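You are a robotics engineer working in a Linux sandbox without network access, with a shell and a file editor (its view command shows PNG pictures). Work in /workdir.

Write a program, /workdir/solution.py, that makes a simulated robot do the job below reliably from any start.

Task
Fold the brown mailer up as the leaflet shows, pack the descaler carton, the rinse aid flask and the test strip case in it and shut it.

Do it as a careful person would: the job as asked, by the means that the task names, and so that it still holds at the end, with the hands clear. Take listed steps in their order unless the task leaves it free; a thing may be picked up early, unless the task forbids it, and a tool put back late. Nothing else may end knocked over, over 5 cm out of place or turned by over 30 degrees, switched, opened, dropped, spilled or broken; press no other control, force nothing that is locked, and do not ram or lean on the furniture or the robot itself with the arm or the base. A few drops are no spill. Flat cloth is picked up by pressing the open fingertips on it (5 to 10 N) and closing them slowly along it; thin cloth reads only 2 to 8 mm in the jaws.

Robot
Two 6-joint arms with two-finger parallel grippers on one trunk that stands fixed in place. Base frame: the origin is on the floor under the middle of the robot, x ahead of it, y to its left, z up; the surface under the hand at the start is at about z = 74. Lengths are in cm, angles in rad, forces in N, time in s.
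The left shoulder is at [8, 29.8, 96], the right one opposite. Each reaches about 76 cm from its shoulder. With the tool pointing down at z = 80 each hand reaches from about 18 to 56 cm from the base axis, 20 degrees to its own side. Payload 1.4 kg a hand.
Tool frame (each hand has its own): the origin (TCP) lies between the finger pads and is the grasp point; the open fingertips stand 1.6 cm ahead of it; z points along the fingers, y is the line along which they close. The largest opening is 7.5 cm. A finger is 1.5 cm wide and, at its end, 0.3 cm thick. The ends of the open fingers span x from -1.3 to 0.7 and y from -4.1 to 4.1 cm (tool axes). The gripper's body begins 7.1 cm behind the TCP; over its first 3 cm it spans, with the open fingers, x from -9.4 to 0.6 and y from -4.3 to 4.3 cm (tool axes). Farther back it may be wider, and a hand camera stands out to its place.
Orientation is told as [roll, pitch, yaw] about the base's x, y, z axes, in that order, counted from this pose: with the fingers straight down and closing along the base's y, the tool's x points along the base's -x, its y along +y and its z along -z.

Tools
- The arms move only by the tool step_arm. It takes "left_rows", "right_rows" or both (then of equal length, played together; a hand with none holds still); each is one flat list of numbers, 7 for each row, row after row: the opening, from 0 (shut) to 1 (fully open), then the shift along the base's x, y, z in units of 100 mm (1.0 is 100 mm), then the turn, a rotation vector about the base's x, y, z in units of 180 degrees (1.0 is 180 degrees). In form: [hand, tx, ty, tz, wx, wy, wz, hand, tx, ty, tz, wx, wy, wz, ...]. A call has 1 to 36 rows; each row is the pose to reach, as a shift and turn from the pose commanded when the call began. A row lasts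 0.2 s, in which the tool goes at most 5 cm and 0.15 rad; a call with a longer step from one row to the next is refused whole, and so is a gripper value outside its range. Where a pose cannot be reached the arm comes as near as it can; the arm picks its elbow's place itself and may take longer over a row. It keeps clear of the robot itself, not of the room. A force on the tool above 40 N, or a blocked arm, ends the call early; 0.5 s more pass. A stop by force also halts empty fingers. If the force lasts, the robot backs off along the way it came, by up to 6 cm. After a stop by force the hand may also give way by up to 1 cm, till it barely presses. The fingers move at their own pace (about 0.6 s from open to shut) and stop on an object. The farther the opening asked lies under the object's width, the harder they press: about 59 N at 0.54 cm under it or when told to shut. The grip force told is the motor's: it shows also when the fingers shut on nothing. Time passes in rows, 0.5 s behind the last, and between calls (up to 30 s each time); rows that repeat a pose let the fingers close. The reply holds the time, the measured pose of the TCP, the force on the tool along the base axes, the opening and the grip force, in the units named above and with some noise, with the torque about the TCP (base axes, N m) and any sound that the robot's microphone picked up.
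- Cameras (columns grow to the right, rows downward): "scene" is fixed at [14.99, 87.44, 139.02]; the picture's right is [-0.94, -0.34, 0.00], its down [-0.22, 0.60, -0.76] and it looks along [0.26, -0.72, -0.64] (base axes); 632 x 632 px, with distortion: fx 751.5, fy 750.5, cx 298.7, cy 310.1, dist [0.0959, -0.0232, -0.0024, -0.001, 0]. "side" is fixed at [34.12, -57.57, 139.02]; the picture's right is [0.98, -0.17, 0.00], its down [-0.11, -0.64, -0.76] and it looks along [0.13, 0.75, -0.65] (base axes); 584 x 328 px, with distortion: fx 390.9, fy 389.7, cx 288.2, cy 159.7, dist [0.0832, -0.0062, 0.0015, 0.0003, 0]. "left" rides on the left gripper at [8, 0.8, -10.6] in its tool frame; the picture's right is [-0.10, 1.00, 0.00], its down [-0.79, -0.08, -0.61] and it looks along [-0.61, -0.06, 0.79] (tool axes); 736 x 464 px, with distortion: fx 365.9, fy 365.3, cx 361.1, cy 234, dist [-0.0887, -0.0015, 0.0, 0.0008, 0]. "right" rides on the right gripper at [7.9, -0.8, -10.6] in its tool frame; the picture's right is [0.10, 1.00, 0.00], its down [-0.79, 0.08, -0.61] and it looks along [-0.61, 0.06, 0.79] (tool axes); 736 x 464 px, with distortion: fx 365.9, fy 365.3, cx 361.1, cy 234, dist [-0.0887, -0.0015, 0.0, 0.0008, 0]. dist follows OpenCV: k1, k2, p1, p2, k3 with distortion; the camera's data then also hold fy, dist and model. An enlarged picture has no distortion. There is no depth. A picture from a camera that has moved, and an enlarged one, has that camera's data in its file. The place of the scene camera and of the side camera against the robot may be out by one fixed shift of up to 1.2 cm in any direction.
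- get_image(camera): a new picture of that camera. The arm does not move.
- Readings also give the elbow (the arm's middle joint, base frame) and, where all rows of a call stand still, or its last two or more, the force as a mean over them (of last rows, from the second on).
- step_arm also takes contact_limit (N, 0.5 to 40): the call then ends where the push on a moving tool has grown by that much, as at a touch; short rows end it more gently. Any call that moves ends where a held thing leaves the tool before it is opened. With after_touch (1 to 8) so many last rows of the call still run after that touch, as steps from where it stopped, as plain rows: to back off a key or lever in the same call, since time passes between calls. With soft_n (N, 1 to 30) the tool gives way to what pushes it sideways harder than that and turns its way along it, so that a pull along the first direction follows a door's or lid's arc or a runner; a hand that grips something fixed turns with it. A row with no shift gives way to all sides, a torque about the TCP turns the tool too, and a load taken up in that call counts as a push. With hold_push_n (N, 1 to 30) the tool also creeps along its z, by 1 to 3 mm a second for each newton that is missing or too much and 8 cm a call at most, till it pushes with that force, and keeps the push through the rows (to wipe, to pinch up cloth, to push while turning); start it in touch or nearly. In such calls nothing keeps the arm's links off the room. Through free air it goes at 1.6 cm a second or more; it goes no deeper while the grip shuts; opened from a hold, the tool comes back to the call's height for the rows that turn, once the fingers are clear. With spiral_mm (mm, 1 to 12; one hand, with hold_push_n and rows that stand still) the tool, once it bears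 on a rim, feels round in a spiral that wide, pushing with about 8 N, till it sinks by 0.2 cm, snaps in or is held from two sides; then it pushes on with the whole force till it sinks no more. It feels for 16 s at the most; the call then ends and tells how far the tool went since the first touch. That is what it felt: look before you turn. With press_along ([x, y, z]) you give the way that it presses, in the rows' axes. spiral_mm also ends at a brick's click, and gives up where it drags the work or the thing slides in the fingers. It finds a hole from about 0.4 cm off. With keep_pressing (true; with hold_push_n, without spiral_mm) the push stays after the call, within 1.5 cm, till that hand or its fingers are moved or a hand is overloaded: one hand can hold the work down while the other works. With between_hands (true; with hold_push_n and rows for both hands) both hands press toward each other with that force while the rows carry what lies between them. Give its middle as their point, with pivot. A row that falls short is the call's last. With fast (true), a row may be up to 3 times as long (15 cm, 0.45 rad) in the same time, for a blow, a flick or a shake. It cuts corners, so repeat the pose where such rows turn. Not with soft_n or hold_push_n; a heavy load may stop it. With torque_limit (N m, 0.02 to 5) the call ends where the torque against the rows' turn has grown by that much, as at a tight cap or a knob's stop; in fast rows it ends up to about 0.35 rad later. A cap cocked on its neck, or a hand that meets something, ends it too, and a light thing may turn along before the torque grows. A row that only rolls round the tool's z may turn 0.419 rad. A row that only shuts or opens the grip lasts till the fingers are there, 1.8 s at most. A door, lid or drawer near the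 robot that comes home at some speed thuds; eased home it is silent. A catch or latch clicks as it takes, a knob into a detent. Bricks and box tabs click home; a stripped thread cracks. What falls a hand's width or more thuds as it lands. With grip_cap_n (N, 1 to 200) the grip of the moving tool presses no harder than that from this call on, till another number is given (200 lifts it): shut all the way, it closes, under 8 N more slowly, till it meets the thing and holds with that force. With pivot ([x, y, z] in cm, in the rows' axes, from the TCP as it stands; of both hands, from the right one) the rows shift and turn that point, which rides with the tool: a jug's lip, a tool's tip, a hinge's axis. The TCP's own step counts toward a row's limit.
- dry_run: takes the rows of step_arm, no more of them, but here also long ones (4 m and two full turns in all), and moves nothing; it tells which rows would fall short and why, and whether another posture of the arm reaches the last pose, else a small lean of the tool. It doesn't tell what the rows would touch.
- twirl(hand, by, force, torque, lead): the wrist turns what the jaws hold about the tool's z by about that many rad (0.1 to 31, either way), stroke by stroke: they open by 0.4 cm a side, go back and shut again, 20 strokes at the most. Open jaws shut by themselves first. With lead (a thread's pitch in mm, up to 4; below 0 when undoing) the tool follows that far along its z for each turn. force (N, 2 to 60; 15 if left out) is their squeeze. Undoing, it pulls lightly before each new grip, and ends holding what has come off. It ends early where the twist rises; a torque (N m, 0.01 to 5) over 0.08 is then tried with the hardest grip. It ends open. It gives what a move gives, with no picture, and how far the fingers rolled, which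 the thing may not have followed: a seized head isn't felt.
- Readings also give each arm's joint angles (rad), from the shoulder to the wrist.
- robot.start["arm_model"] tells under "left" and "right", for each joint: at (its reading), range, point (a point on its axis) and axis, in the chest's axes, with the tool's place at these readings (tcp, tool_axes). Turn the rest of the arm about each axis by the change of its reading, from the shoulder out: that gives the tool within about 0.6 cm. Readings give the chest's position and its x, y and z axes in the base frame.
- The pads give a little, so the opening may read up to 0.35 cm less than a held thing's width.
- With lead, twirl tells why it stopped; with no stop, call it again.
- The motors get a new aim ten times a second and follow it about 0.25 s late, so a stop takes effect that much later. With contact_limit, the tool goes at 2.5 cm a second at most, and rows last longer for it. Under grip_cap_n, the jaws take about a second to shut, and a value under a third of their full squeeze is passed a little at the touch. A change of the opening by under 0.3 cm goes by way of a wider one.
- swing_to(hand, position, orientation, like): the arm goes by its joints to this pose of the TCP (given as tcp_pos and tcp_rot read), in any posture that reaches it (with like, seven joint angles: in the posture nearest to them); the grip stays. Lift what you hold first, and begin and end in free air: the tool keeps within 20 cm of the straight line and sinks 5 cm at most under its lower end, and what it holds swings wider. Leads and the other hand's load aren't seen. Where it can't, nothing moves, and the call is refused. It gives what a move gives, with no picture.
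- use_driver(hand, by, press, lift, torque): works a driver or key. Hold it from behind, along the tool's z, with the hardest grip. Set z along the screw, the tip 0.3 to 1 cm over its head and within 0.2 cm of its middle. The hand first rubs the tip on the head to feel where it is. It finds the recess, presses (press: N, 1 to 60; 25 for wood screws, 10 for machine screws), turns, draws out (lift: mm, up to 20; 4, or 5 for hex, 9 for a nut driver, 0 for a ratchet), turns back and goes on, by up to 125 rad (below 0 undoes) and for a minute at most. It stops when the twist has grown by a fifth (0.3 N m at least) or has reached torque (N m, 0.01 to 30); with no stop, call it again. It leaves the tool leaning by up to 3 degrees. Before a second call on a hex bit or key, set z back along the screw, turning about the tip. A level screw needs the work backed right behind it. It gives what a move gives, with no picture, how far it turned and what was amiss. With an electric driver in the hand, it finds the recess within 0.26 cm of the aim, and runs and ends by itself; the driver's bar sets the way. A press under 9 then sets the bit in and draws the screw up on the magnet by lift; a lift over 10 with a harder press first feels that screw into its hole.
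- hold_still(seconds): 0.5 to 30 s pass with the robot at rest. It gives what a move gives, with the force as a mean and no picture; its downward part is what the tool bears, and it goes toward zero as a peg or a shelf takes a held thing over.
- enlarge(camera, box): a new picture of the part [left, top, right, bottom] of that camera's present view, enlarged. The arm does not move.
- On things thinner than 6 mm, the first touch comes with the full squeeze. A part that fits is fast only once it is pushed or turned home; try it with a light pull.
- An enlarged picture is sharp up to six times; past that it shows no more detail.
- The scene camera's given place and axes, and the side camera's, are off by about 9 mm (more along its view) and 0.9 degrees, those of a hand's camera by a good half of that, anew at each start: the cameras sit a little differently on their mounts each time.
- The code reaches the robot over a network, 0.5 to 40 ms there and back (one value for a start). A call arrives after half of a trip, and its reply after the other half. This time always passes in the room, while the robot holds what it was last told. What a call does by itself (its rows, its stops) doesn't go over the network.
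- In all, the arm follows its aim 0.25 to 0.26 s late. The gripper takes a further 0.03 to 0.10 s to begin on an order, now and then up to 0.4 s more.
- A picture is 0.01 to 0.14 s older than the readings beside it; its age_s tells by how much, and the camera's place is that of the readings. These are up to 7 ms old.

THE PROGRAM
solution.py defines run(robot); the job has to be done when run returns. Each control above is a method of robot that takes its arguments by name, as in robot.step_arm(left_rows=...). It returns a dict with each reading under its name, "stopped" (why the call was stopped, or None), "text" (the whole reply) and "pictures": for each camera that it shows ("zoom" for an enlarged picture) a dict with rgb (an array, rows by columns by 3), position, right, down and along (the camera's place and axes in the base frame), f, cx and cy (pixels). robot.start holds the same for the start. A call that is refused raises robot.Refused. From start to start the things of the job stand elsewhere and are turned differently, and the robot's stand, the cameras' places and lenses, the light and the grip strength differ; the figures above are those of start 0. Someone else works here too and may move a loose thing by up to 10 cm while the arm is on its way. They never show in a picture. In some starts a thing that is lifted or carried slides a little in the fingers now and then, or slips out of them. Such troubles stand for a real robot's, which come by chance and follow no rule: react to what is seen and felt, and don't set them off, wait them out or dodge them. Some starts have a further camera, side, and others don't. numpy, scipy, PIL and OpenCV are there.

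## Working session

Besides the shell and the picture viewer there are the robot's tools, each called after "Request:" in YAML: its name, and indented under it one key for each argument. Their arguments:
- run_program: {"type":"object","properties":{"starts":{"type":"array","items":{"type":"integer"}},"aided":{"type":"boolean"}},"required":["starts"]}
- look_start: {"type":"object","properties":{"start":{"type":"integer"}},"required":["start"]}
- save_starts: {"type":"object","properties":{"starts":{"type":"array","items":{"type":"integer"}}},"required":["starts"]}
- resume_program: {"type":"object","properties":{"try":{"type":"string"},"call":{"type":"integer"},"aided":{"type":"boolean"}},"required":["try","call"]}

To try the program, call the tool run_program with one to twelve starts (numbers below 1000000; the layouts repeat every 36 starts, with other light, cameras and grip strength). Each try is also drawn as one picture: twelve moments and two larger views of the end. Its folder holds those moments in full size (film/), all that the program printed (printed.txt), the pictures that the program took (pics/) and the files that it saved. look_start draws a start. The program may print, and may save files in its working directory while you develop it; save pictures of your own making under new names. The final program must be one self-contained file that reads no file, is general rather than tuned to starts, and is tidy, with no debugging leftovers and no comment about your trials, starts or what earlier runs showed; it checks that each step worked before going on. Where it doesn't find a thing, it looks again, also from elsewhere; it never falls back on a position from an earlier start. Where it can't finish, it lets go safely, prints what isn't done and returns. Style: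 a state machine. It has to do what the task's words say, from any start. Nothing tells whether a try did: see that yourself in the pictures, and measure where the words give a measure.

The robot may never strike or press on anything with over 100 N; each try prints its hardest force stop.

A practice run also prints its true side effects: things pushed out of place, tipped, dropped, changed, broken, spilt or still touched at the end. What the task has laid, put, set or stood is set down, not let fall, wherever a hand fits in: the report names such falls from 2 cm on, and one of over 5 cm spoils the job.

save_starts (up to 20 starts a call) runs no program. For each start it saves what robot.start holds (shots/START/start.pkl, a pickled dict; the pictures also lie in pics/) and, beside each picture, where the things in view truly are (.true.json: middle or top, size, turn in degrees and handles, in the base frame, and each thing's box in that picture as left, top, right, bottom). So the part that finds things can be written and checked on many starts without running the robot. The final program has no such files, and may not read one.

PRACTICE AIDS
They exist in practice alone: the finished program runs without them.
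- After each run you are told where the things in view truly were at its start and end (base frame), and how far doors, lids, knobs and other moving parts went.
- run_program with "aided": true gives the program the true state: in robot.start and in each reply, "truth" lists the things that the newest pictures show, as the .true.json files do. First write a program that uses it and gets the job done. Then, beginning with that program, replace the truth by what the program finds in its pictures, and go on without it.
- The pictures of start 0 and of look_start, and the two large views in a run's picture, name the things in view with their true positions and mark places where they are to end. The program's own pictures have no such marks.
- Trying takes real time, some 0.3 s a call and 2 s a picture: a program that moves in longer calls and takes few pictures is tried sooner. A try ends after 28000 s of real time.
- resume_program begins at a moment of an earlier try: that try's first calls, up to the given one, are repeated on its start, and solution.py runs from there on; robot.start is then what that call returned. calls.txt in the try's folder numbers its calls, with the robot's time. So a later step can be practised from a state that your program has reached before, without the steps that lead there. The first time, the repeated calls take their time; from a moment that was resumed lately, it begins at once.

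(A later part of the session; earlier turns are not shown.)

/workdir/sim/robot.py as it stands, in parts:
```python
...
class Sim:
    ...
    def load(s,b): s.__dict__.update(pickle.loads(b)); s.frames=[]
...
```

```bash
cd /workdir; cat dev/build.py; cat dev/hooks.py; cat dev/lg; cat sim/st.py
```

```text
"""build.py [final] | [opt=value ...] [run checkpoint] [+extra]"""
import sys,glob,base64,os
args=sys.argv[1:]
parts=[open(f).read().strip('\n') for f in sorted(glob.glob('/workdir/src/*.py'))]
code='\n\n\n'.join(parts)+'\n'
if args[:1]!=['final']:
    opts=[a for a in args if '=' in a]; extra=[a[1:] for a in args if a[0]=='+']; rest=[a for a in args if '=' not in a and a[0]!='+']
    code+=open('/workdir/dev/hooks.py').read()+''.join(open('/workdir/dev/%s.py'%e).read() for e in extra)+'OPT.update(%s)\n'%', '.join(opts); st=''
    if rest:
        fs=sorted(glob.glob('/workdir/runs/%s*/cp_*%s*.pkl'%(rest[0],rest[1]))); assert len(fs)==1,fs
        st=base64.b64encode(open(fs[0],'rb').read()).decode(); print('try',fs[0].split('/')[-2],'call',int(fs[0].split('/')[-1].split('_')[1]))
    code+='STATE = %r\n'%st
open('/workdir/solution.py','w').write(code); compile(code,'solution.py','exec'); print(len(code.split('\n')),'lines')


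# ================================================================ dev harness
import base64, io, pickle, sys, zlib, traceback, time
np.set_printoptions(precision=2, suppress=True, linewidth=200)
OLD = {n: 'brown mailer ' + {'front': 'front wall', 'back': 'back wall', 'tuck': 'tuck flap'}.get(n, n).replace(' wing', ' lid wing').replace(
    'outer', 'outer wall').replace(' top', ' wall top').replace('inner', 'inner wall') for n in NAMES[1:]}
SHORT = {n: ''.join(w[0] for w in n.split()) if ' ' in n else {'front': 'F', 'back': 'B', 'lid': 'L', 'tuck': 'K'}[n] for n in NAMES[1:]}
OPT = dict(override=False, extra=True, stop=None, until=None)


class Tap:
    def __init__(s, robot):
        s._r, s.n, s.start, s.Refused, s.truth, s.fresh, s.t = robot, 0, robot.start, robot.Refused, {}, set(), 0
        s.pics = 0
        s.take(robot.start)

    def take(s, r):
        s.t = r.get('t', s.t)
        s.fresh = set()
        for thing in r.get('truth') or ():
            s.truth[thing['name']] = dict(thing, at=s.n); s.fresh.add(thing['name'])
        return r

    def __getattr__(s, k):
        f = getattr(s._r, k)
        def call(**kw):
            s.n += 1
            s.pics += k in ('get_image', 'enlarge')
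            return s.take(f(**kw))
        return call


class Freezer(pickle.Pickler):
    def persistent_id(self, o):
        return o.__name__ if isinstance(o, type) and globals().get(o.__name__) is o and o.__name__ in ('Pose', 'Frame', 'Mailer', 'Arm', 'Calibration', 'Table') else None


class Thawer(pickle.Unpickler):
    def persistent_load(self, name):
        return globals()[name]


def freeze(o):
    b = io.BytesIO(); Freezer(b).dump(o); return zlib.compress(b.getvalue())


def thaw(b):
    return Thawer(io.BytesIO(zlib.decompress(b))).load()


def shape_text(angles, only=None):
    return ' '.join('%s%.0f' % (SHORT[n], a) for n, a in angles.items() if abs(a) > 2.4 and (only is None or n in only))


def mailer_text(m):
    return '(%.1f %.1f %.0f) ' % (*m.frame.origin[:2], m.frame.yaw) + shape_text({n: m[n] for n in NAMES[1:]})


class Halt(Exception):
    pass


class Dev(Job):
    def __init__(self, robot):
        super().__init__(Tap(robot))
        self.shift_xy, self.shown = np.zeros(3), {}
        self.file = open(OPT.get('log', 'log.txt'), 'w')

    def log(self, *a, loud=False):
        print('%4d t%4.0f' % (self.robot.n, self.robot.t), *a, file=self.file, flush=True)
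        if loud:
            print('%d t%.0f' % (self.robot.n, self.robot.t), *a)

    def true_mailer(self):
        T = self.robot.truth
        if 'brown mailer' not in T:
            return None
        m = T['brown mailer']
        return Mailer(Frame(*(vec(*m['centre'][:2]) + self.shift_xy[:2]), m['yaw']), [0] + [T.get(OLD[n], {}).get('now', 0) for n in NAMES[1:]])

    def changes(self):
        T, out = self.robot.truth, []
        for n in NAMES[1:]:
            if OLD[n] in self.robot.fresh and abs(T[OLD[n]]['now'] - self.shown.get(n, 0)) > 1.5:
                self.shown[n] = T[OLD[n]]['now']; out.append('%s%.0f' % (SHORT[n], self.shown[n]))
        for n in ('brown mailer', *ITEMS):
            if n in self.robot.fresh:
                now = vec(*T[n]['centre'], T[n]['yaw'] / 7, T[n].get('tilt', 0) / 7)
                if norm(now - self.shown.get(n, 0)) > 0.25:
                    self.shown[n] = now; out.append('%s%s y%.0f t%.0f' % (n.split()[-1], T[n]['centre'], T[n]['yaw'], T[n].get('tilt', 0)))
        return ' '.join(out)

    def caller(self):
        names = [(f.name, f.lineno) for f in traceback.extract_stack()[:-2]]
        names = [x for x in names[[x[0] for x in names].index('step') + 2:] if x[0] not in ('play', 'do', 'look')] if any(x[0] == 'step' for x in names) else names[-2:]
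        return '>'.join(x[0] for x in names[-2:]) + (':%d' % (names[0][1] % 1000) if names else '')

    def hand_text(self, h):
        a = self.mailer.frame.axes.T if self.mailer else np.eye(3)
        return '%s e%s F%s w%.2f' % (h[0], np.round(a @ self.error(h), 1), np.round(a @ self.reading[h + '_force']), self.width(h))

    def call(self, control, **arguments):
        super().call(control, **arguments)
        for l in self.reading['text'].split('\n'):
            if any(w in l for w in ('stopped', 'heard', 'out of reach', 'sound')):
                self.log('   **', l.replace('; the commanded pose is now the measured one', ''))

    def play(self, paths, **manner):
        if OPT.get('calls') and self.robot.n > OPT['calls']:
            raise Halt('calls')
        try:
            super().play(paths, **manner)
        finally:
            self.log('  ', self.caller(), *[self.hand_text(h) for h in paths], '|', self.changes())

    def do(self, hand, path, **manner):
        if OPT.get('fine') and len(path) > 2 and any(f.name in OPT['fine'] for f in traceback.extract_stack()):
            hold = manner.pop('hold', 0)
            for i, pose in enumerate(path):
                super().do(hand, [pose], **manner, hold=hold * (i == len(path) - 1))
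        else:
            super().do(hand, path, **manner)

    def settle(self, hand, *a):
        super().settle(hand, *a); self.log('   settle', self.hand_text(hand), '|', self.changes())

    def wait(self, seconds):
        super().wait(seconds); self.log('   wait', seconds, '|', self.changes())

    def view(self, camera):
        view = super().view(camera); view.call, view.camera = self.robot.pics - 1, camera
        return view

    def record(self, kind, **data):
        data.update(kind=kind, calibration=self.calibration, truth=self.robot.truth, shift=self.shift_xy, n=self.robot.n, where=self.caller(),
                    reading={k: v for k, v in self.reading.items() if k not in ('pictures', 'truth')})
        open('%s_%04d.pkl' % (kind, self.robot.n), 'wb').write(freeze(data))

    def look(self, cameras, reach=1.0, doubted=()):
        guess, shapes, first = self.mailer, self.shapes, self.robot.pics
        extra = [c for c in ('scene', *HANDS) if c not in cameras] if OPT['extra'] and self.robot.truth else []
        for c in extra:
            self.robot.get_image(camera=c)
        t0 = time.process_time()
        failed = not super().look(cameras, reach, doubted)
        self.record('look', cameras=list(cameras), calls=dict(zip([*extra, *cameras], range(first, first + 9))), guess=guess, shapes=shapes, reach=reach, result=self.mailer, first=first)
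        true = self.true_mailer()
        self.log('  look', self.caller(), 'FAILED' if failed else '', mailer_text(self.mailer), 'cpu %.1f' % (time.process_time() - t0))
        if true is not None:
            off = {n: self.mailer[n] - true[n] for n in NAMES[1:]}
            d = true.frame.local(self.mailer.frame.origin)
            bad = failed or not true.frame.near(self.mailer.frame, 1.2, 4) or max(abs(v) for n, v in off.items() if not n.endswith(('top', 'inner'))) > 9 or any(
                abs(off[h + ' top'] + off[h + ' inner']) > (5 if true[h + ' inner'] < 20 else 15) for h in HANDS)
            self.log('       off (%.2f %.2f %.1f)' % (d[0], d[1], wrap(self.mailer.frame.yaw - true.frame.yaw)), shape_text(off), 'BAD' * bad, 'OVERRIDE' * (bad and OPT['override']), '|', self.changes())
            if bad and OPT['override']:
                near = true.frame.near(self.mailer.frame, 1.2, 4) and not failed
                self.mailer, self.shapes, failed = true.moved(self.mailer.frame) if near else true, [], False
        return not failed

    def note_items(self, views, names=ITEMS):
        before = dict(self.items)
        super().note_items(views, names)
        for k, f in self.items.items():
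            if f is not before.get(k):
                self.log('  item', k, '%.1f %.1f %.0f' % (*f.origin[:2], f.yaw), 'true', self.robot.truth.get(k, {}).get('centre'))

    def survey(self):
        super().survey()
        true = self.true_mailer()
        c = self.calibration
        self.log('  offsets', *[c.offsets[h] / DEG for h in HANDS], 'mounts', *[c.mounts[h] for h in HANDS])
        self.log('  mailer', mailer_text(self.mailer), 'items', {k[:4]: '%.1f %.1f %.0f' % (*f.origin[:2], f.yaw) for k, f in self.items.items()}, 'flat', self.table.flat_place.origin)
        if true is not None:
            self.shift_xy = self.shift_xy + self.mailer.frame.origin - true.frame.origin
            self.log('  shift', self.shift_xy, 'yaw %.1f' % wrap(self.mailer.frame.yaw - true.frame.yaw), 'true items', {k[:4]: (self.robot.truth[k]['centre'], self.robot.truth[k]['yaw']) for k in ITEMS if k in self.robot.truth})

    def checkpoint(self, name, state):
        data = {k: v for k, v in self.__dict__.items() if k not in ('robot', 'file', 'reading', 'views')}
        open('cp_%04d_%s.pkl' % (self.robot.n, name.replace(' ', '_')), 'wb').write(freeze(dict(data=data, state=state, n=self.robot.n, t=self.robot.t, truth=self.robot.truth)))

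    def step(self, state):
        if state[0] not in ('inspect', 'recover'):
            if state[0] == OPT['stop'] or OPT['until'] and self.robot.t > OPT['until']:
                self.checkpoint(' '.join(state), state)
                raise Halt(state)
            self.story.append('%s@%.0f' % (state[0][:5] + ''.join('.' + ''.join(w[0] for w in s.split()) for s in state[1:]), self.robot.t))
        self.checkpoint(' '.join(state), state)
        self.log('STATE', *state)
        after = super().step(state)
        if after == ('recover',):
            self.log('SETBACK'); self.story.append('!')
        return after


def run(robot):
    job, state = Dev(robot), ('survey',)
    job.story = []
    if STATE:
        saved = thaw(base64.b64decode(STATE))
        job.__dict__.update({k: v for k, v in saved['data'].items() if k != 'needed_room'})
        job.flat_room = saved['data'].get('needed_room', job.flat_room)
        job.robot.n, state, job.story = saved['n'], OPT.get('state', saved['state']), []
        job.robot.truth = {**saved['truth'], **job.robot.truth}
        job.visits[state] -= 1
        if 'left_joint angles' not in job.reading:
            job.wait(0.5)
    try:
        job.work(state)
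    except Halt as e:
        print('halted', e)
    except Exception:
        traceback.print_exc(file=sys.stdout); traceback.print_exc(file=job.file)
    print(*job.story, 'end t%.0f' % job.robot.t)
    job.log('END', *job.story)
#!/bin/bash
# lg RUN [from] [to] [more-grep-v]
awk -v a=${2:-0} -v b=${3:-99999} '$1>=a && $1<=b' /workdir/runs/$1*/log.txt | grep -v "settle\|>reach\|>park${4:+\|$4}" | sed 's/  */ /g; s/\. / /g; s/\.\]/]/g; s/\[ /[/g; s/-0 /0 /g; s/ | $//; s/^ //' | cut -c1-170
"""stage(name, ...) -> (S, job): the offline model in a prepared state"""
from off import *
import model
HANDS=('left','right')
def angles(name):
    a={}
    if name!='flat': a.update({'front wall':85,'right lid wing':102,'left lid wing':102})
    if name in('back','ears','side','built'): a.update({'back wall':(77,86),'lid':-83,'right lid wing':96})
    if name in('ears','side','built'):
        for h in HANDS: a.update({h+' front ear':90,h+' back ear':88})
    for h in {'side':['right'],'built':HANDS}.get(name,[]):
        a.update({'back wall':(90,86),h+' back ear':90,h+' outer wall':(90,53),h+' wall top':(90,58),h+' inner wall':(90,65)})
    return a
def stage(N,name,c=(39.5,0),yaw=-90,log='/dev/stdout',noise=None,more={},**k):
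    items={}
    if name=='built': model.ITEMS['descaler carton']=((8.5,5,1.8),0.15,'.9 .4 .1 1'); items={'descaler carton':(c[0],c[1],yaw)}
    S=Sim(c,yaw,items,**k)
    if items: S.d.qpos[S.m.jnt_qposadr[S.m.body('descaler_carton').jntadr[0]]+2]+=0.0032
    S.set_angles({**angles(name),**more}); sides={'side':['right'],'built':HANDS}.get(name,[])
    for h in sides: S.d.eq_active[S.m.equality(h+'_latch').id]=1
    j=N['job'](S,0,log,noise); j.locked=set(sides)
    for h in HANDS: j.restart(h,7.5)
    j.look(()); j.park_both()
    return S,j
```

```bash
cd /workdir; dev/lg 074_start1 2>/dev/null | sed -n '/STATE crease_tuck/,$p' | head -120
```

```text
525 t 823 STATE crease_tuck
529 t 826 look hold>begin:387 (37.4 5.1 -10) F86 B87 L-77 lfe83 lbe87 lw90 lo89 lt76 li97 rfe85 rbe91 rw95 ro88 rt79 ri95 cpu 0.1
529 t 826 off (0.21 -0.29 -1.3) lfe-6 lbe-3 lt-5 rfe-4 rt-4
530 t 827 hold>begin:387 r e[-0.2 -0.1 -0.2] F[-3 -3 0] w3.04
534 t 831 hold>shut_on:387 r e[-0.1 0 -0.1] F[0 0 0] w0.89
535 t 832 crease_tuck>hold:387 r e[0 0.1 0.1] F[1 1 2] w0.89
539 t 836 look crease_tuck>begin:388 (37.0 5.6 -9) F86 B86 L-77 lfe83 lbe87 lw90 lo89 lt76 li97 rfe85 rbe91 rw95 ro89 rt80 ri95 cpu 0.1
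539 t 836 off (-0.23 0.18 0.3) lfe-6 lbe-3 lt-5 rfe-4 rt-4
540 t 838 crease_tuck>begin:388 l e[0.3 0.1 0.4] F[2 3 -1] w4.97
544 t 842 crease_tuck>shut_on:389 l e[0 0.2 -0.8] F[0 4 1] w0.20 | L-68 K8 mailer[37.9, 5.9, 74.1] y-9 t0
545 t 846 ** left hand out of reach, approached as far as the arm can: row 17 (row 17: the arm would meet the other arm; short by 0.4 cm and 0.052 rad)
546 t 847 crease_tuck:391 l e[0 0.1 0 ] F[-1 0 0] w0.20 | K112 rt85 flask[38.9, 6.3, 78.8] y-6 t0
546 t 847 SETBACK
546 t 847 STATE recover
547 t 848 ** left hand out of reach, approached as far as the arm can: row 1 (row 1: the arm would meet the other arm; short by 0.4 cm and 0.017 rad)
548 t 849 recover>back_off:20 l e[0 -0.1 -0.1] F[0 1 0] w2.23 | L-65 K99
548 t 849 SETBACK
548 t 849 STATE recover
549 t 851 ** right hand out of reach, approached as far as the arm can: row 7 (row 7: the arm would meet the other arm; short by 1.2 cm and 0.017 rad)
550 t 851 recover>back_off:20 r e[0.2 0 0.1] F[1 1 -0] w2.92
550 t 851 SETBACK
550 t 851 STATE recover
550 t 851 STATE inspect
555 t 857 look inspect:38 (37.5 5.2 -10) F89 B88 L-68 K56 lfe83 lbe84 lw91 lo91 lt76 li96 rfe85 rbe91 rw95 ro88 rt79 ri95 cpu 0.8
555 t 857 off (0.13 -0.11 -2.0) F3 lfe-6 lbe-6 lt-6 rfe-5 rt-5
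555 t 857 STATE tuck_in
559 t 860 look hold>begin:401 (37.4 5.0 -10) F86 B88 L-66 K56 lfe84 lbe84 lw91 lo89 lt75 li97 rfe85 rbe91 rw94 ro88 rt79 ri95 cpu 0.1
559 t 860 off (0.14 -0.28 -1.7) lfe-6 lbe-6 lt-6 rfe-4 rt-6
560 t 862 hold>begin:401 r e[-0.2 0 -0.1] F[-3 -3 0] w3.01
563 t 865 hold>shut_on:401 r e[-0.1 0.1 0 ] F[1 1 2] w0.90 | case[37.6, 6.5, 75.1] y173 t0
564 t 866 tuck_in>hold:401 r e[0.1 0.1 0.3] F[0 0 7] w0.90
568 t 870 look tuck_in>begin:402 (36.9 5.2 -5) F86 B87 L-68 K55 lfe84 lbe84 lw91 lo89 lt75 li97 rfe85 rbe91 rw94 ro88 rt79 ri95 cpu 0.1
568 t 870 off (-0.29 -0.10 2.9) lfe-6 lbe-6 lt-6 rfe-4 rt-6
569 t 872 tuck_in>begin:402 l e[0.3 0.2 0.1] F[1 3 -1] w4.44
572 t 876 tuck_in>follow:405 l e[0 -0.2 -0.1] F[2 2 0] w4.71 | L-55 K66
573 t 877 tuck_in>follow:405 l e[0.2 0 0.1] F[1 2 0] w5.44 | L-43 K82
574 t 879 tuck_in>follow:405 l e[0.1 0 0.4] F[1 2 1] w6.08 | L-32 K101
575 t 880 tuck_in>follow:405 l e[0.2 0 0 ] F[-1 0 2] w5.54 | L-23 K110
576 t 882 tuck_in:406 l e[0.1 0 0.2] F[0 0 1] w5.12 | K115
577 t 884 tuck_in>let_go:409 r e[-0.1 0.1 0.8] F[4 2 -1] w2.96 | ri94
579 t 888 tuck_in>follow:412 l e[0.2 0.2 0 ] F[0 0 1] w4.93 | L-6 mailer[37.8, 5.6, 74.1] y-9 t0 case[37.7, 6.3, 75.1] y172 t0 carton[38.3, 6.3, 76.8] y-10 t0
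580 t 890 tuck_in>follow:412 l e[0.3 0.2 0.1] F[-3 1 3] w4.84 | L10
581 t 891 tuck_in>follow:412 l e[0.3 0.1 0 ] F[-4 0 3] w4.75 | L25
582 t 892 tuck_in>follow:412 l e[0.2 0.1 0.1] F[-4 2 2] w4.60 | L42 mailer[38.0, 5.8, 74.1] y-8 t0 case[37.8, 6.5, 75.1] y173 t0 carton[38.4, 6.5, 76.8] y-9 t0
583 t 894 tuck_in>follow:412 l e[0 0.1 0 ] F[-4 3 2] w4.31 | L58 mailer[38.3, 5.9, 74.1] y-8 t0 case[38.1, 6.6, 75.1] y173 t0 carton[38.7, 6.6, 76.8] y-9 t0 flask[39.3, 6
584 t 896 tuck_in>follow:412 l e[-0.1 0.2 -0.2] F[-3 4 2] w3.99 | L73 mailer[38.6, 6.0, 74.1] y-7 t0 case[38.4, 6.7, 75.1] y173 t0 carton[39.0, 6.7, 76.8] y-9 t0 flask[39
585 t 898 tuck_in:415 l e[0.2 -0.8 0.3] F[2 -1 1] w6.49 | K100 lt81
586 t 900 tuck_in>press_home:416 l e[0.2 -0.7 0.4] F[0 -1 14] w7.50 | L93 K86
587 t 910 wait 10
588 t 913 press_home>let_go:416 l e[-0.4 -0.2 0.1] F[-1 1 -2] w7.49
588 t 913 STATE inspect
592 t 916 look inspect:38 (38.3 5.6 -9) F88 B89 L94 K81 lfe83 lbe84 lw91 lo91 lt75 li97 rfe85 rbe91 rw94 ro87 rt79 ri95 cpu 0.5
592 t 916 off (0.14 -0.02 -1.7) F3 K-5 lfe-6 lbe-6 lt-6 rfe-4 rt-7
592 t 916 END surve@0 shift.dc@58 pry.lw@84 fold.lw@111 carry@168 pry.rw@187 fold.rw@207 crank@257 carry@307 pry.f@324 fold.f@344 twist.r@398 twist.l@472 pry.ri@548 roll.
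```

```bash
cd /workdir; for s in 0 1 2 4 8; do echo "== $s"; grep -h "STATE\|look inspect" runs/074_start$s/log.txt | awk '/STATE/{if($0!~/inspect|recover/){st=$0; sub(/.*STATE /,"",st)}} /look/{m=""; for(i=1;i<=NF;i++) if($i~/^[lr]w[0-9]/) m=m" "$i; if(m!=last) printf "%s:%s; ", st, m; last=m} END{print ""}'; grep -ho " [lr]w[0-9]\+" <(grep -v "look\|off (" runs/074_start$s/log.txt) | tr -d '\n'; echo; done; dev/lg 074_start0 | sed -n '/STATE tuck_in/,$p' | sed -n '8,26p' | cut -c1-110;  dev/lg 074_start4 | sed -n '/STATE tuck_in/,$p' | sed -n '8,30p' | cut -c1-110
```

```text
== 0
pry right wing: rw11; fold right wing: rw103; pry left wing: lw11 rw102; fold left wing: lw105 rw101; crank: lw105 rw98; twist_ears right: lw105 rw95; twist_ears left: lw103 rw96; pry right inner: lw104 rw96; pry left inner: lw103 rw95; pack descaler carton: lw104 rw95; carry: lw103 rw95; crease_tuck: lw104 rw95; tuck_in: lw104 rw94; tuck_in: lw105 rw93; tuck_in: lw105 rw94; 
 rw12 rw26 rw38 rw60 rw63 rw75 rw80 rw89 rw101 rw108 rw119 rw130 rw142 rw152 rw166 rw168 rw101 lw10 lw13 lw28 lw40 lw46 lw61 lw67 lw75 lw85 lw99 lw108 lw121 lw130 lw146 lw158 lw172 lw102 rw95 lw89 lw88
== 1
pry left wing: lw11; fold left wing: lw105; carry: lw102; pry right wing: lw102 rw14; fold right wing: lw103 rw104; crank: lw102 rw102; carry: lw102 rw100; pry front: lw101 rw100; fold front: lw101 rw101; twist_ears right: lw100 rw99; twist_ears left: lw99 rw99; pry right inner: lw98 rw98; roll right: lw95 rw97; pry left inner: lw92 rw97; roll left: lw90 rw96; carry: lw91 rw95; tuck_in: lw91 rw94; 
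 lw10 lw14 lw29 lw39 lw58 lw62 lw72 lw81 lw90 lw100 lw111 lw118 lw130 lw142 lw156 lw170 lw172 lw102 lw90 rw38 rw15 rw22 rw37 rw45 rw55 rw66 rw74 rw86 rw95 rw107 rw119 rw130 rw142 rw156 rw168 rw170 rw172 rw102 rw96
== 2
pry right wing: rw10; fold right wing: rw103; pry left wing: lw10 rw103; fold left wing: lw104 rw103; crank: lw104 rw101; twist_ears right: lw104 rw96; twist_ears left: lw102 rw95; pry right inner: lw101 rw95; roll right: lw101 rw94; roll left: lw101 rw95; pack descaler carton: lw101 rw94; carry: lw100 rw96; 
 rw10 rw24 rw37 rw62 rw67 rw69 rw77 rw89 rw100 rw112 rw122 rw135 rw148 rw156 rw172 rw102 lw34 lw11 lw23 lw34 lw53 lw63 lw69 lw78 lw88 lw101 lw109 lw122 lw134 lw144 lw159 lw170 lw172 lw102 rw95 lw100
== 4
pry right wing: rw9; fold right wing: rw104; pry left wing: lw10 rw104; fold left wing: lw104 rw103; crank: lw104 rw99; twist_ears right: lw103 rw97; twist_ears left: lw103 rw98; twist_ears left: lw102 rw97; pry right inner: lw103 rw97; roll left: lw103 rw98; pack test strip case: lw103 rw97; shift descaler carton: lw103 rw98; pack descaler carton: lw103 rw97; pack rinse aid flask: lw103 rw98; carry: lw102 rw97; crease_tuck: lw102 rw98; tuck_in: lw101 rw98; tuck_in: lw102 rw98; tuck_in: lw101 rw97; 
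 rw10 rw22 rw31 rw48 rw68 rw72 rw82 rw88 rw96 rw106 rw117 rw131 rw141 rw155 rw170 rw102 lw10 lw14 lw25 lw35 lw49 lw66 lw71 lw84 lw91 lw101 lw109 lw122 lw134 lw146 lw159 lw172 lw102 rw96
== 8
pry right wing: rw14; fold right wing: rw105; pry left wing: lw12 rw104; fold left wing: lw104 rw104; crank: lw103 rw100; carry: lw103 rw98; twist_ears right: lw103 rw96; twist_ears left: lw102 rw97; pry right inner: lw101 rw96; roll right: lw102 rw97; pry left inner: lw102 rw96; roll left: lw103 rw96; pack test strip case: lw103 rw97; shift descaler carton: lw102 rw97; pack rinse aid flask: lw102 rw96; find rinse aid flask: lw103 rw96; pack rinse aid flask: lw102 rw96; carry: lw103 rw95; crease_tuck: lw102 rw95; 
 rw16 rw26 rw35 rw44 rw52 rw64 rw71 rw85 rw93 rw106 rw116 rw130 rw140 rw153 rw171 rw102 lw39 lw13 lw14 lw30 lw39 lw50 lw61 lw70 lw77 lw88 lw98 lw107 lw119 lw131 lw143 lw156 lw170 lw172 lw102 rw95
696 t1027 off (-0.02 0.05 0.7) lfe-5 lbe-4 lw16 lt-4 rfe-5 rbe-5 ri3 BAD
697 t1028 tuck_in>begin:402 l e[1.2 0.8 0.4] F[2 3 -1] w4.46
701 t1033 tuck_in>follow:405 l e[0.2 0 0.1] F[1 3 -0] w4.72 | L-58 K61
702 t1036 tuck_in>follow:405 l e[0.2 0.1 0 ] F[1 3 0] w5.53 | L-42 K78
703 t1037 tuck_in>follow:405 l e[0.2 0.2 0.1] F[0 3 2] w5.93 | L-30 K98
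704 t1039 tuck_in>follow:405 l e[0 0.1 0 ] F[0 1 2] w5.74 | L-21 K111
705 t1041 tuck_in:406 l e[0.1 -0.3 0.6] F[-1 1 2] w3.35 | L-23 K137
706 t1043 ** stopped in row 9 (left hand): the held thing left the tool
710 t1046 tuck_in>let_go:409 r e[1.1 0.5 1.5] F[0 2 -1] w2.98 | L-46 K171 mailer[36.1, 3.3, 74.5] y-14 t4 case
712 t1050 tuck_in>follow:412 l e[-0.1 -0.8 1.5] F[0 1 -2] w0.92 | L-33 mailer[36.0, 1.6, 74.2] y-13 t0 case[36
713 t1051 tuck_in>follow:412 l e[-0.6 0.3 -0.2] F[-2 2 5] w0.94 | L-31 mailer[35.9, -0.8, 74.1] y-14 t0 case[3
714 t1052 tuck_in>follow:412 l e[-0.6 0.7 -1.1] F[-4 2 9] w0.95 | L-16
715 t1053 tuck_in>follow:412 l e[-0.6 0.8 -1.2] F[-4 0 8] w0.94 | L5
716 t1054 tuck_in>follow:412 l e[-0.4 0.7 -1.3] F[-3 1 7] w0.95 | L27
717 t1056 tuck_in>follow:412 l e[-0.2 0.3 -1.8] F[-1 1 8] w1.03 | L45
717 t1056 SETBACK
717 t1056 STATE recover
718 t1057 recover>back_off:20 l e[-0.7 0.1 0.1] F[-2 5 0] w3.04 | L24 K153 mailer[35.6, -1.4, 75.1] y-13 t11 c
718 t1057 STATE inspect
630 t 941 off (-0.36 -0.04 0.9) lo-4 lt-9 rfe2 rbe-4 rt-7 ri2
631 t 942 tuck_in>begin:402 l e[0.1 0.2 0.3] F[2 2 -2] w4.36
636 t 948 tuck_in>follow:405 l e[0 -0.3 0 ] F[2 2 -1] w4.69 | L-54 K60
637 t 950 tuck_in>follow:405 l e[0.1 -0.1 -0.1] F[2 4 1] w5.35 | L-40 K78
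638 t 952 tuck_in>follow:405 l e[0 0.1 0 ] F[1 2 2] w6.02 | L-28 K97
639 t 953 tuck_in>follow:405 l e[0 0.1 0 ] F[1 2 3] w5.77 | L-18 K111
640 t 955 tuck_in:406 l e[0 0 0] F[1 2 2] w4.98 | K115
641 t 958 tuck_in>let_go:409 r e[0 -0.1 0.3] F[3 2 -1] w2.99
643 t 962 tuck_in>follow:412 l e[0.1 0.2 -0.2] F[0 0 2] w4.63 | L-1
644 t 964 tuck_in>follow:412 l e[0.1 0.1 -0.3] F[-1 1 4] w4.12 | L15
645 t 965 tuck_in>follow:412 l e[0 0.4 0 ] F[-1 0 3] w3.41 | L37
646 t 967 tuck_in>follow:412 l e[-0.1 0.2 -0.2] F[-2 0 3] w2.40 | L56 K97 mailer[37.1, 6.0, 74.1] y-12 t0 cart
647 t 968 ** stopped in row 3 (left hand): the held thing left the tool
650 t 971 tuck_in>follow:412 l e[0.2 -0.3 0.3] F[-2 2 -1] w1.01 | L76 K68 mailer[37.2, 7.5, 74.1] y-12 t0 cart
651 t 972 tuck_in>follow:412 l e[0 0 -0.6] F[-2 2 2] w1.01 | L84 K54
651 t 972 SETBACK
651 t 972 STATE recover
652 t 974 recover>back_off:20 l e[-0.1 0.1 0.3] F[-2 2 0] w3.02 | L22 K64
652 t 974 STATE inspect
656 t 977 look inspect:38 (38.0 7.9 -12) F88 B88 L20 K67 lfe89 lbe89 lw101 lo89 lt74 li96 rfe92 rbe85 rw98 ro9
656 t 977 off (0.07 0.40 -0.2) lt-9 rfe2 rbe-5 rt-7 ri4
656 t 977 STATE tuck_in
660 t 980 look tuck_in>begin:402 (37.9 7.5 -12) F88 B88 L20 K66 lfe89 lbe89 lw101 lo89 lt74 li96 rfe92 rbe85 r
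```

```bash
cd /workdir; sed -n '/^PANELS\|^WALL\|^HALF_DEPTH/,/^class Mailer/p' src/a_geo.py | head -90; sed -n '/^def tips_at/,/^$/p' src/*.py; grep -n "wing" sim/model.py | head
```

```text
WALL = 6.91
HALF_DEPTH = 5.39
LID_DEPTH = 10.46


def flipped(outline, sx=1, sy=1):
    points = [(sx * x, sy * y) for x, y in outline]
    return points if sx * sy > 0 else points[::-1]


def symmetric(outline):
    return outline + flipped(outline, -1)


def blank_panels():
    """Each panel's parent, a point on its crease, the crease's axis and its flat outline."""
    ear = [(9.49, 5.68), (14.2, 5.68), (14.62, 6.08), (14.62, 10.5), (12.1, 11.95), (9.49, 12.18)]
    wing = [(8.72, 12.57), (9.9, 12.7), (11.0, 13.1), (12.9, 14.6), (14.7, 16.85), (14.72, 19.9), (8.72, 22.05)]
    outer = [(9.82, -5.5), (16.73, -5.5), (16.73, 5.5), (9.82, 5.5)]
    top = [(16.73, -5.13), (17.41, -5.13), (17.41, 5.13), (16.73, 5.13)]
    inner = [(17.41, -5.13), (24.3, -4.82), (24.3, 4.82), (17.41, 5.13)]
    panels = {
        'base': (None, 0 * X, X, symmetric([(9.82, -5.39), (9.82, 5.39)])),
        'front': ('base', -5.39 * Y, -X, symmetric([(9.49, -12.3), (9.49, -5.39)])),
        'back': ('base', 5.39 * Y, X, symmetric([(9.49, 5.39), (9.49, 12.3)])),
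        'lid': ('back', 12.3 * Y, X, symmetric([(8.72, 12.3), (8.72, 22.76)])),
        'tuck': ('lid', 22.76 * Y, X, symmetric([(8.35, 22.76), (8.35, 26.6), (7.6, 28.3), (5.9, 29.0)])),
    }
    for side, k in SIGN.items():
        panels[side + ' front ear'] = ('front', k * 9.49 * X, -k * Y, flipped(ear, k, -1))
        panels[side + ' back ear'] = ('back', k * 9.49 * X, -k * Y, flipped(ear, k))
        panels[side + ' wing'] = ('lid', k * 8.72 * X, -k * Y, flipped(wing, k))
        panels[side + ' outer'] = ('base', k * 9.82 * X, -k * Y, flipped(outer, k))
        panels[side + ' top'] = (side + ' outer', k * 16.73 * X, -k * Y, flipped(top, k))
        panels[side + ' inner'] = (side + ' top', k * 17.41 * X, -k * Y, flipped(inner, k))
    return panels


PANELS = blank_panels()
NAMES = list(PANELS)
INDEX = {name: i for i, name in enumerate(NAMES)}
PARENT = [INDEX.get(panel[0], -1) for panel in PANELS.values()]
OUTLINES = [np.array(panel[3]) for panel in PANELS.values()]


def panel_borders():
    """For each panel, rows (a, b, c) such that a x + b y + c is the distance outside a border."""
    borders = np.tile(vec(0, 0, -99), (len(NAMES), 8, 1))
    for i, outline in enumerate(OUTLINES):
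        along = np.roll(outline, -1, axis=0) - outline
        outward = along[:, ::-1] * (1, -1) / np.linalg.norm(along, axis=1)[:, None]
        borders[i, :len(outline)] = np.c_[outward, -(outward * outline).sum(1)]
    return borders


def panel_lineage():
    """Entry [i, j] is true where panel i turns with the crease of panel j."""
    lineage = np.eye(len(NAMES), dtype=bool)
    for i in range(1, len(NAMES)):
        lineage[i] |= lineage[PARENT[i]]
    return lineage


BORDERS = panel_borders()
LINEAGE = panel_lineage()


class Mailer:
def tips_at(point, fingers, tail, width=0.0, force=(0, 0, 0), jaw=None, lean=0.0):
    """The pose that puts the fingertips at a point.

22:    PAN[nm+' lid wing']=('lid',(s*8.72,0),(0,-s),f(WING),9.5)
```

```bash
cd /workdir; dev/lg 074_start0 | grep -n "STATE\|lw89\|lw88" | grep -v inspect | grep -B2 -A1 "lw8" | cut -c1-150; dev/lg 074_start0 | grep -B12 "| .*lw89" | cut -c1-150 | tail -14; for s in 2 8; do dev/lg 074_start$s | sed -n '/STATE tuck_in/,$p' | grep "follow\|tuck_in:" | cut -c1-90; done
```

```text
422:651 t 976 STATE recover
426:656 t 982 STATE carry
430:670 t1000 carry>shut_on:208 r e[0.3 0.7 1.4] F[0 -1 -1] w0.86 | lw89 lt82
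436:681 t1012 STATE tuck_in
649 t 975 STATE recover
650 t 976 ** right hand out of reach, approached as far as the arm can: row 1 (row 1: the arm would meet the other arm; short by 1.9 cm and 0.052 rad)
651 t 976 recover>back_off:20 r e[0 0 0] F[0 0 3] w1.34 | carton[37.2, 5.5, 76.8] y169 t0
651 t 976 SETBACK
651 t 976 STATE recover
651 t 976 STATE inspect
656 t 982 look inspect:38 (36.7 2.2 -21) F83 B89 L-73 K56 lfe85 lbe87 lw104 lo90 lt77 li97 rfe86 rbe85 rw95 ro90 rt83 ri101 cpu 0.8
656 t 982 off (0.30 -0.14 1.0) lfe-4 lbe-3 lt-5 rfe-3 rbe-4 ri5
656 t 982 STATE carry
664 t 993 look carry>begin:207 (36.8 2.6 -22) F82 B89 L-72 K56 lfe85 lbe87 lw104 lo89 lt77 li97 rfe86 rbe85 rw94 ro90 rt82 ri100 cpu 0.1
664 t 993 off (0.28 0.25 0.4) lfe-4 lbe-3 lt-4 rfe-3 rbe-4 ri4
665 t 995 carry>begin:207 r e[0.6 1.6 1.8] F[-1 -3 0] w2.98
670 t1000 carry>shut_on:208 r e[0.3 0.7 1.4] F[0 -1 -1] w0.86 | lw89 lt82
704 t1012 tuck_in>follow:405 l e[0.3 0 -0.1] F[2 2 -0] w4.88 | L-52 K63
705 t1014 tuck_in>follow:405 l e[0.2 -0.2 0 ] F[3 3 1] w5.38 | L-40 K80
706 t1015 tuck_in>follow:405 l e[0.1 0 0.1] F[3 3 2] w5.99 | L-29 K99
707 t1017 tuck_in>follow:405 l e[0 0.1 0.1] F[2 1 1] w6.35 | L-19 K110
708 t1018 tuck_in:406 l e[0 0 -0.1] F[0 1 2] w4.86 | K115
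711 t1025 tuck_in>follow:412 l e[-0.2 0.3 -0.4] F[-2 1 1] w4.62 | L-6 mailer[36.1, 3.0, 74
712 t1026 tuck_in>follow:412 l e[0 0.2 -0.2] F[-1 1 2] w4.62 | L7
713 t1028 tuck_in>follow:412 l e[0 0.3 -0.2] F[-3 0 1] w4.27 | L25
714 t1029 tuck_in>follow:412 l e[0 0.2 -0.2] F[-4 1 2] w3.89 | L42 mailer[36.2, 3.2, 74.1]
715 t1031 tuck_in>follow:412 l e[0.2 0.1 -0.2] F[-3 2 2] w3.61 | L58 flask[36.3, 3.7, 78.7
719 t1036 tuck_in>follow:412 l e[-0.3 0.5 -0.3] F[-3 4 2] w1.00 | L83 K93 mailer[37.0, 4.5
629 t 935 tuck_in>follow:405 l e[0.1 0.1 -0.3] F[2 3 -0] w4.74 | L-53 K60
630 t 937 tuck_in>follow:405 l e[0.1 0.2 -0.2] F[2 4 0] w5.43 | L-41 K78
631 t 939 tuck_in>follow:405 l e[0.1 0 0.1] F[2 3 2] w5.99 | L-32 K97
632 t 940 tuck_in>follow:405 l e[0.1 -0.3 0.2] F[2 1 1] w5.87 | L-25 K113
633 t 942 tuck_in:406 l e[0.2 -0.1 0.2] F[0 1 0] w5.31 | K115
636 t 948 tuck_in>follow:412 l e[0.2 0.3 -0.1] F[0 0 1] w4.80 | L-6 lt82 mailer[38.0, 4.0,
637 t 950 tuck_in>follow:412 l e[0.2 0.4 -0.2] F[-2 0 3] w4.41 | L11
638 t 951 tuck_in>follow:412 l e[0.2 0.3 -0.1] F[-2 0 2] w4.41 | L26
639 t 953 tuck_in>follow:412 l e[0.2 0.2 -0.2] F[-3 2 2] w3.99 | L42
640 t 954 tuck_in>follow:412 l e[0.3 0.1 -0.1] F[-2 3 1] w3.94 | L57
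641 t 956 tuck_in>follow:412 l e[0.2 0.3 -0.3] F[-2 2 2] w3.28 | B89 L75 mailer[38.2, 4.2,
642 t 958 tuck_in:415 l e[0.2 -1 0.8] F[3 -2 2] w5.80 | L78 K97 mailer[38.2, 4.9, 74.1] y-
```

```bash
cd /workdir; grep -n -i "wider\|0\.3" sim/robot.py | head; grep -n "mass\|ITEMS" sim/model.py | head; cat runs/074_start1/pics/000_scene.true.json 2>/dev/null | head -c 600; ls runs/074_start1 | grep -v "^cp_\|^look_"; cat shots/1/pics/*scene.true.json | python3 -c "
import json,sys
d=json.load(sys.stdin)
for t in (d if isinstance(d,list) else d.get('things',d)): print({k:v for k,v in t.items() if k not in ('box',)})" | cut -c1-260 | head -8
```

```text
26:ITEMS={'descaler carton':((8.5,5,1.8),0.05,'.9 .4 .1 1'),'rinse aid flask':((9.1,4.6,2),0.06,'.1 .25 .8 1'),'test strip case':((7.6,4.4,1.6),0.03,'.05 .55 .5 1')}
48:        I=lambda m:'<inertial pos="0 0 0" mass="%g" diaginertia="%s"/>'%(m,V([m*2e-3]*3))
62:    its=''.join('<body name="%s" pos="%s" euler="0 0 %g"><freejoint/><geom name="%s" type="box" size="%s" mass="%g" friction="0.5" rgba="%s"/></body>'%(n.replace(' ','_'),C(x,y,74+ITEMS[n][0][2]/2),a,n.replace(' ','_'),C(*np.array(ITEMS[n][0])/2),ITEMS[n][1],ITEMS[n][2]) for n,(x,y,a) in items.items())
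calls.txt
film
film.png
log.txt
pics
printed.txt
solution.py
{'name': 'brown mailer', 'centre': [30.0, -0.6, 74.1], 'size': [19.6, 10.8, 0.3], 'yaw': -74.0, 'tilt': 0, 'foot_top_z': [74.0, 74.3]}
{'name': 'descaler carton', 'centre': [26.3, -23.9, 74.9], 'size': [8.5, 5.0, 1.8], 'yaw': -179.0, 'tilt': 0, 'foot_top_z': [74.0, 75.8]}
{'name': 'brown mailer inside', 'top': [30.3, -0.5, 74.3], 'size': [15.2, 8.1], 'yaw': -74.0}
{'name': 'rinse aid flask', 'centre': [34.7, 37.6, 75.0], 'size': [9.1, 4.6, 2.0], 'yaw': 48.0, 'tilt': 0, 'foot_top_z': [74.0, 76.0]}
{'name': 'test strip case', 'centre': [48.7, -32.1, 74.8], 'size': [7.6, 4.4, 1.6], 'yaw': -3.0, 'tilt': 0, 'foot_top_z': [74.0, 75.6]}
{'name': 'brown mailer left back ear', 'centre': [35.0, 13.3, 74.1], 'handles': [[34.1, 14.9, 74.1]], 'moves': 'turns', 'axis': [0.96, 0.28, 0.0], 'pivot': [35.9, 11.0, 74.1], 'now': 0.0, 'shut_open': [90.0, 0.0]}
{'name': 'brown mailer right inner wall', 'centre': [35.8, -20.6, 74.1], 'handles': [[36.5, -23.1, 74.1]], 'moves': 'turns', 'axis': [-0.96, -0.28, 0.0], 'pivot': [34.8, -17.3, 74.1], 'now': 0.0, 'shut_open': [90.0, 0.0]}
{'name': 'brown mailer left outer wall', 'centre': [26.2, 12.2, 74.1], 'moves': 'turns', 'axis': [0.96, 0.28, 0.0], 'pivot': [27.2, 8.8, 74.1], 'now': -0.0, 'shut_open': [90.0, 0.0]}
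```

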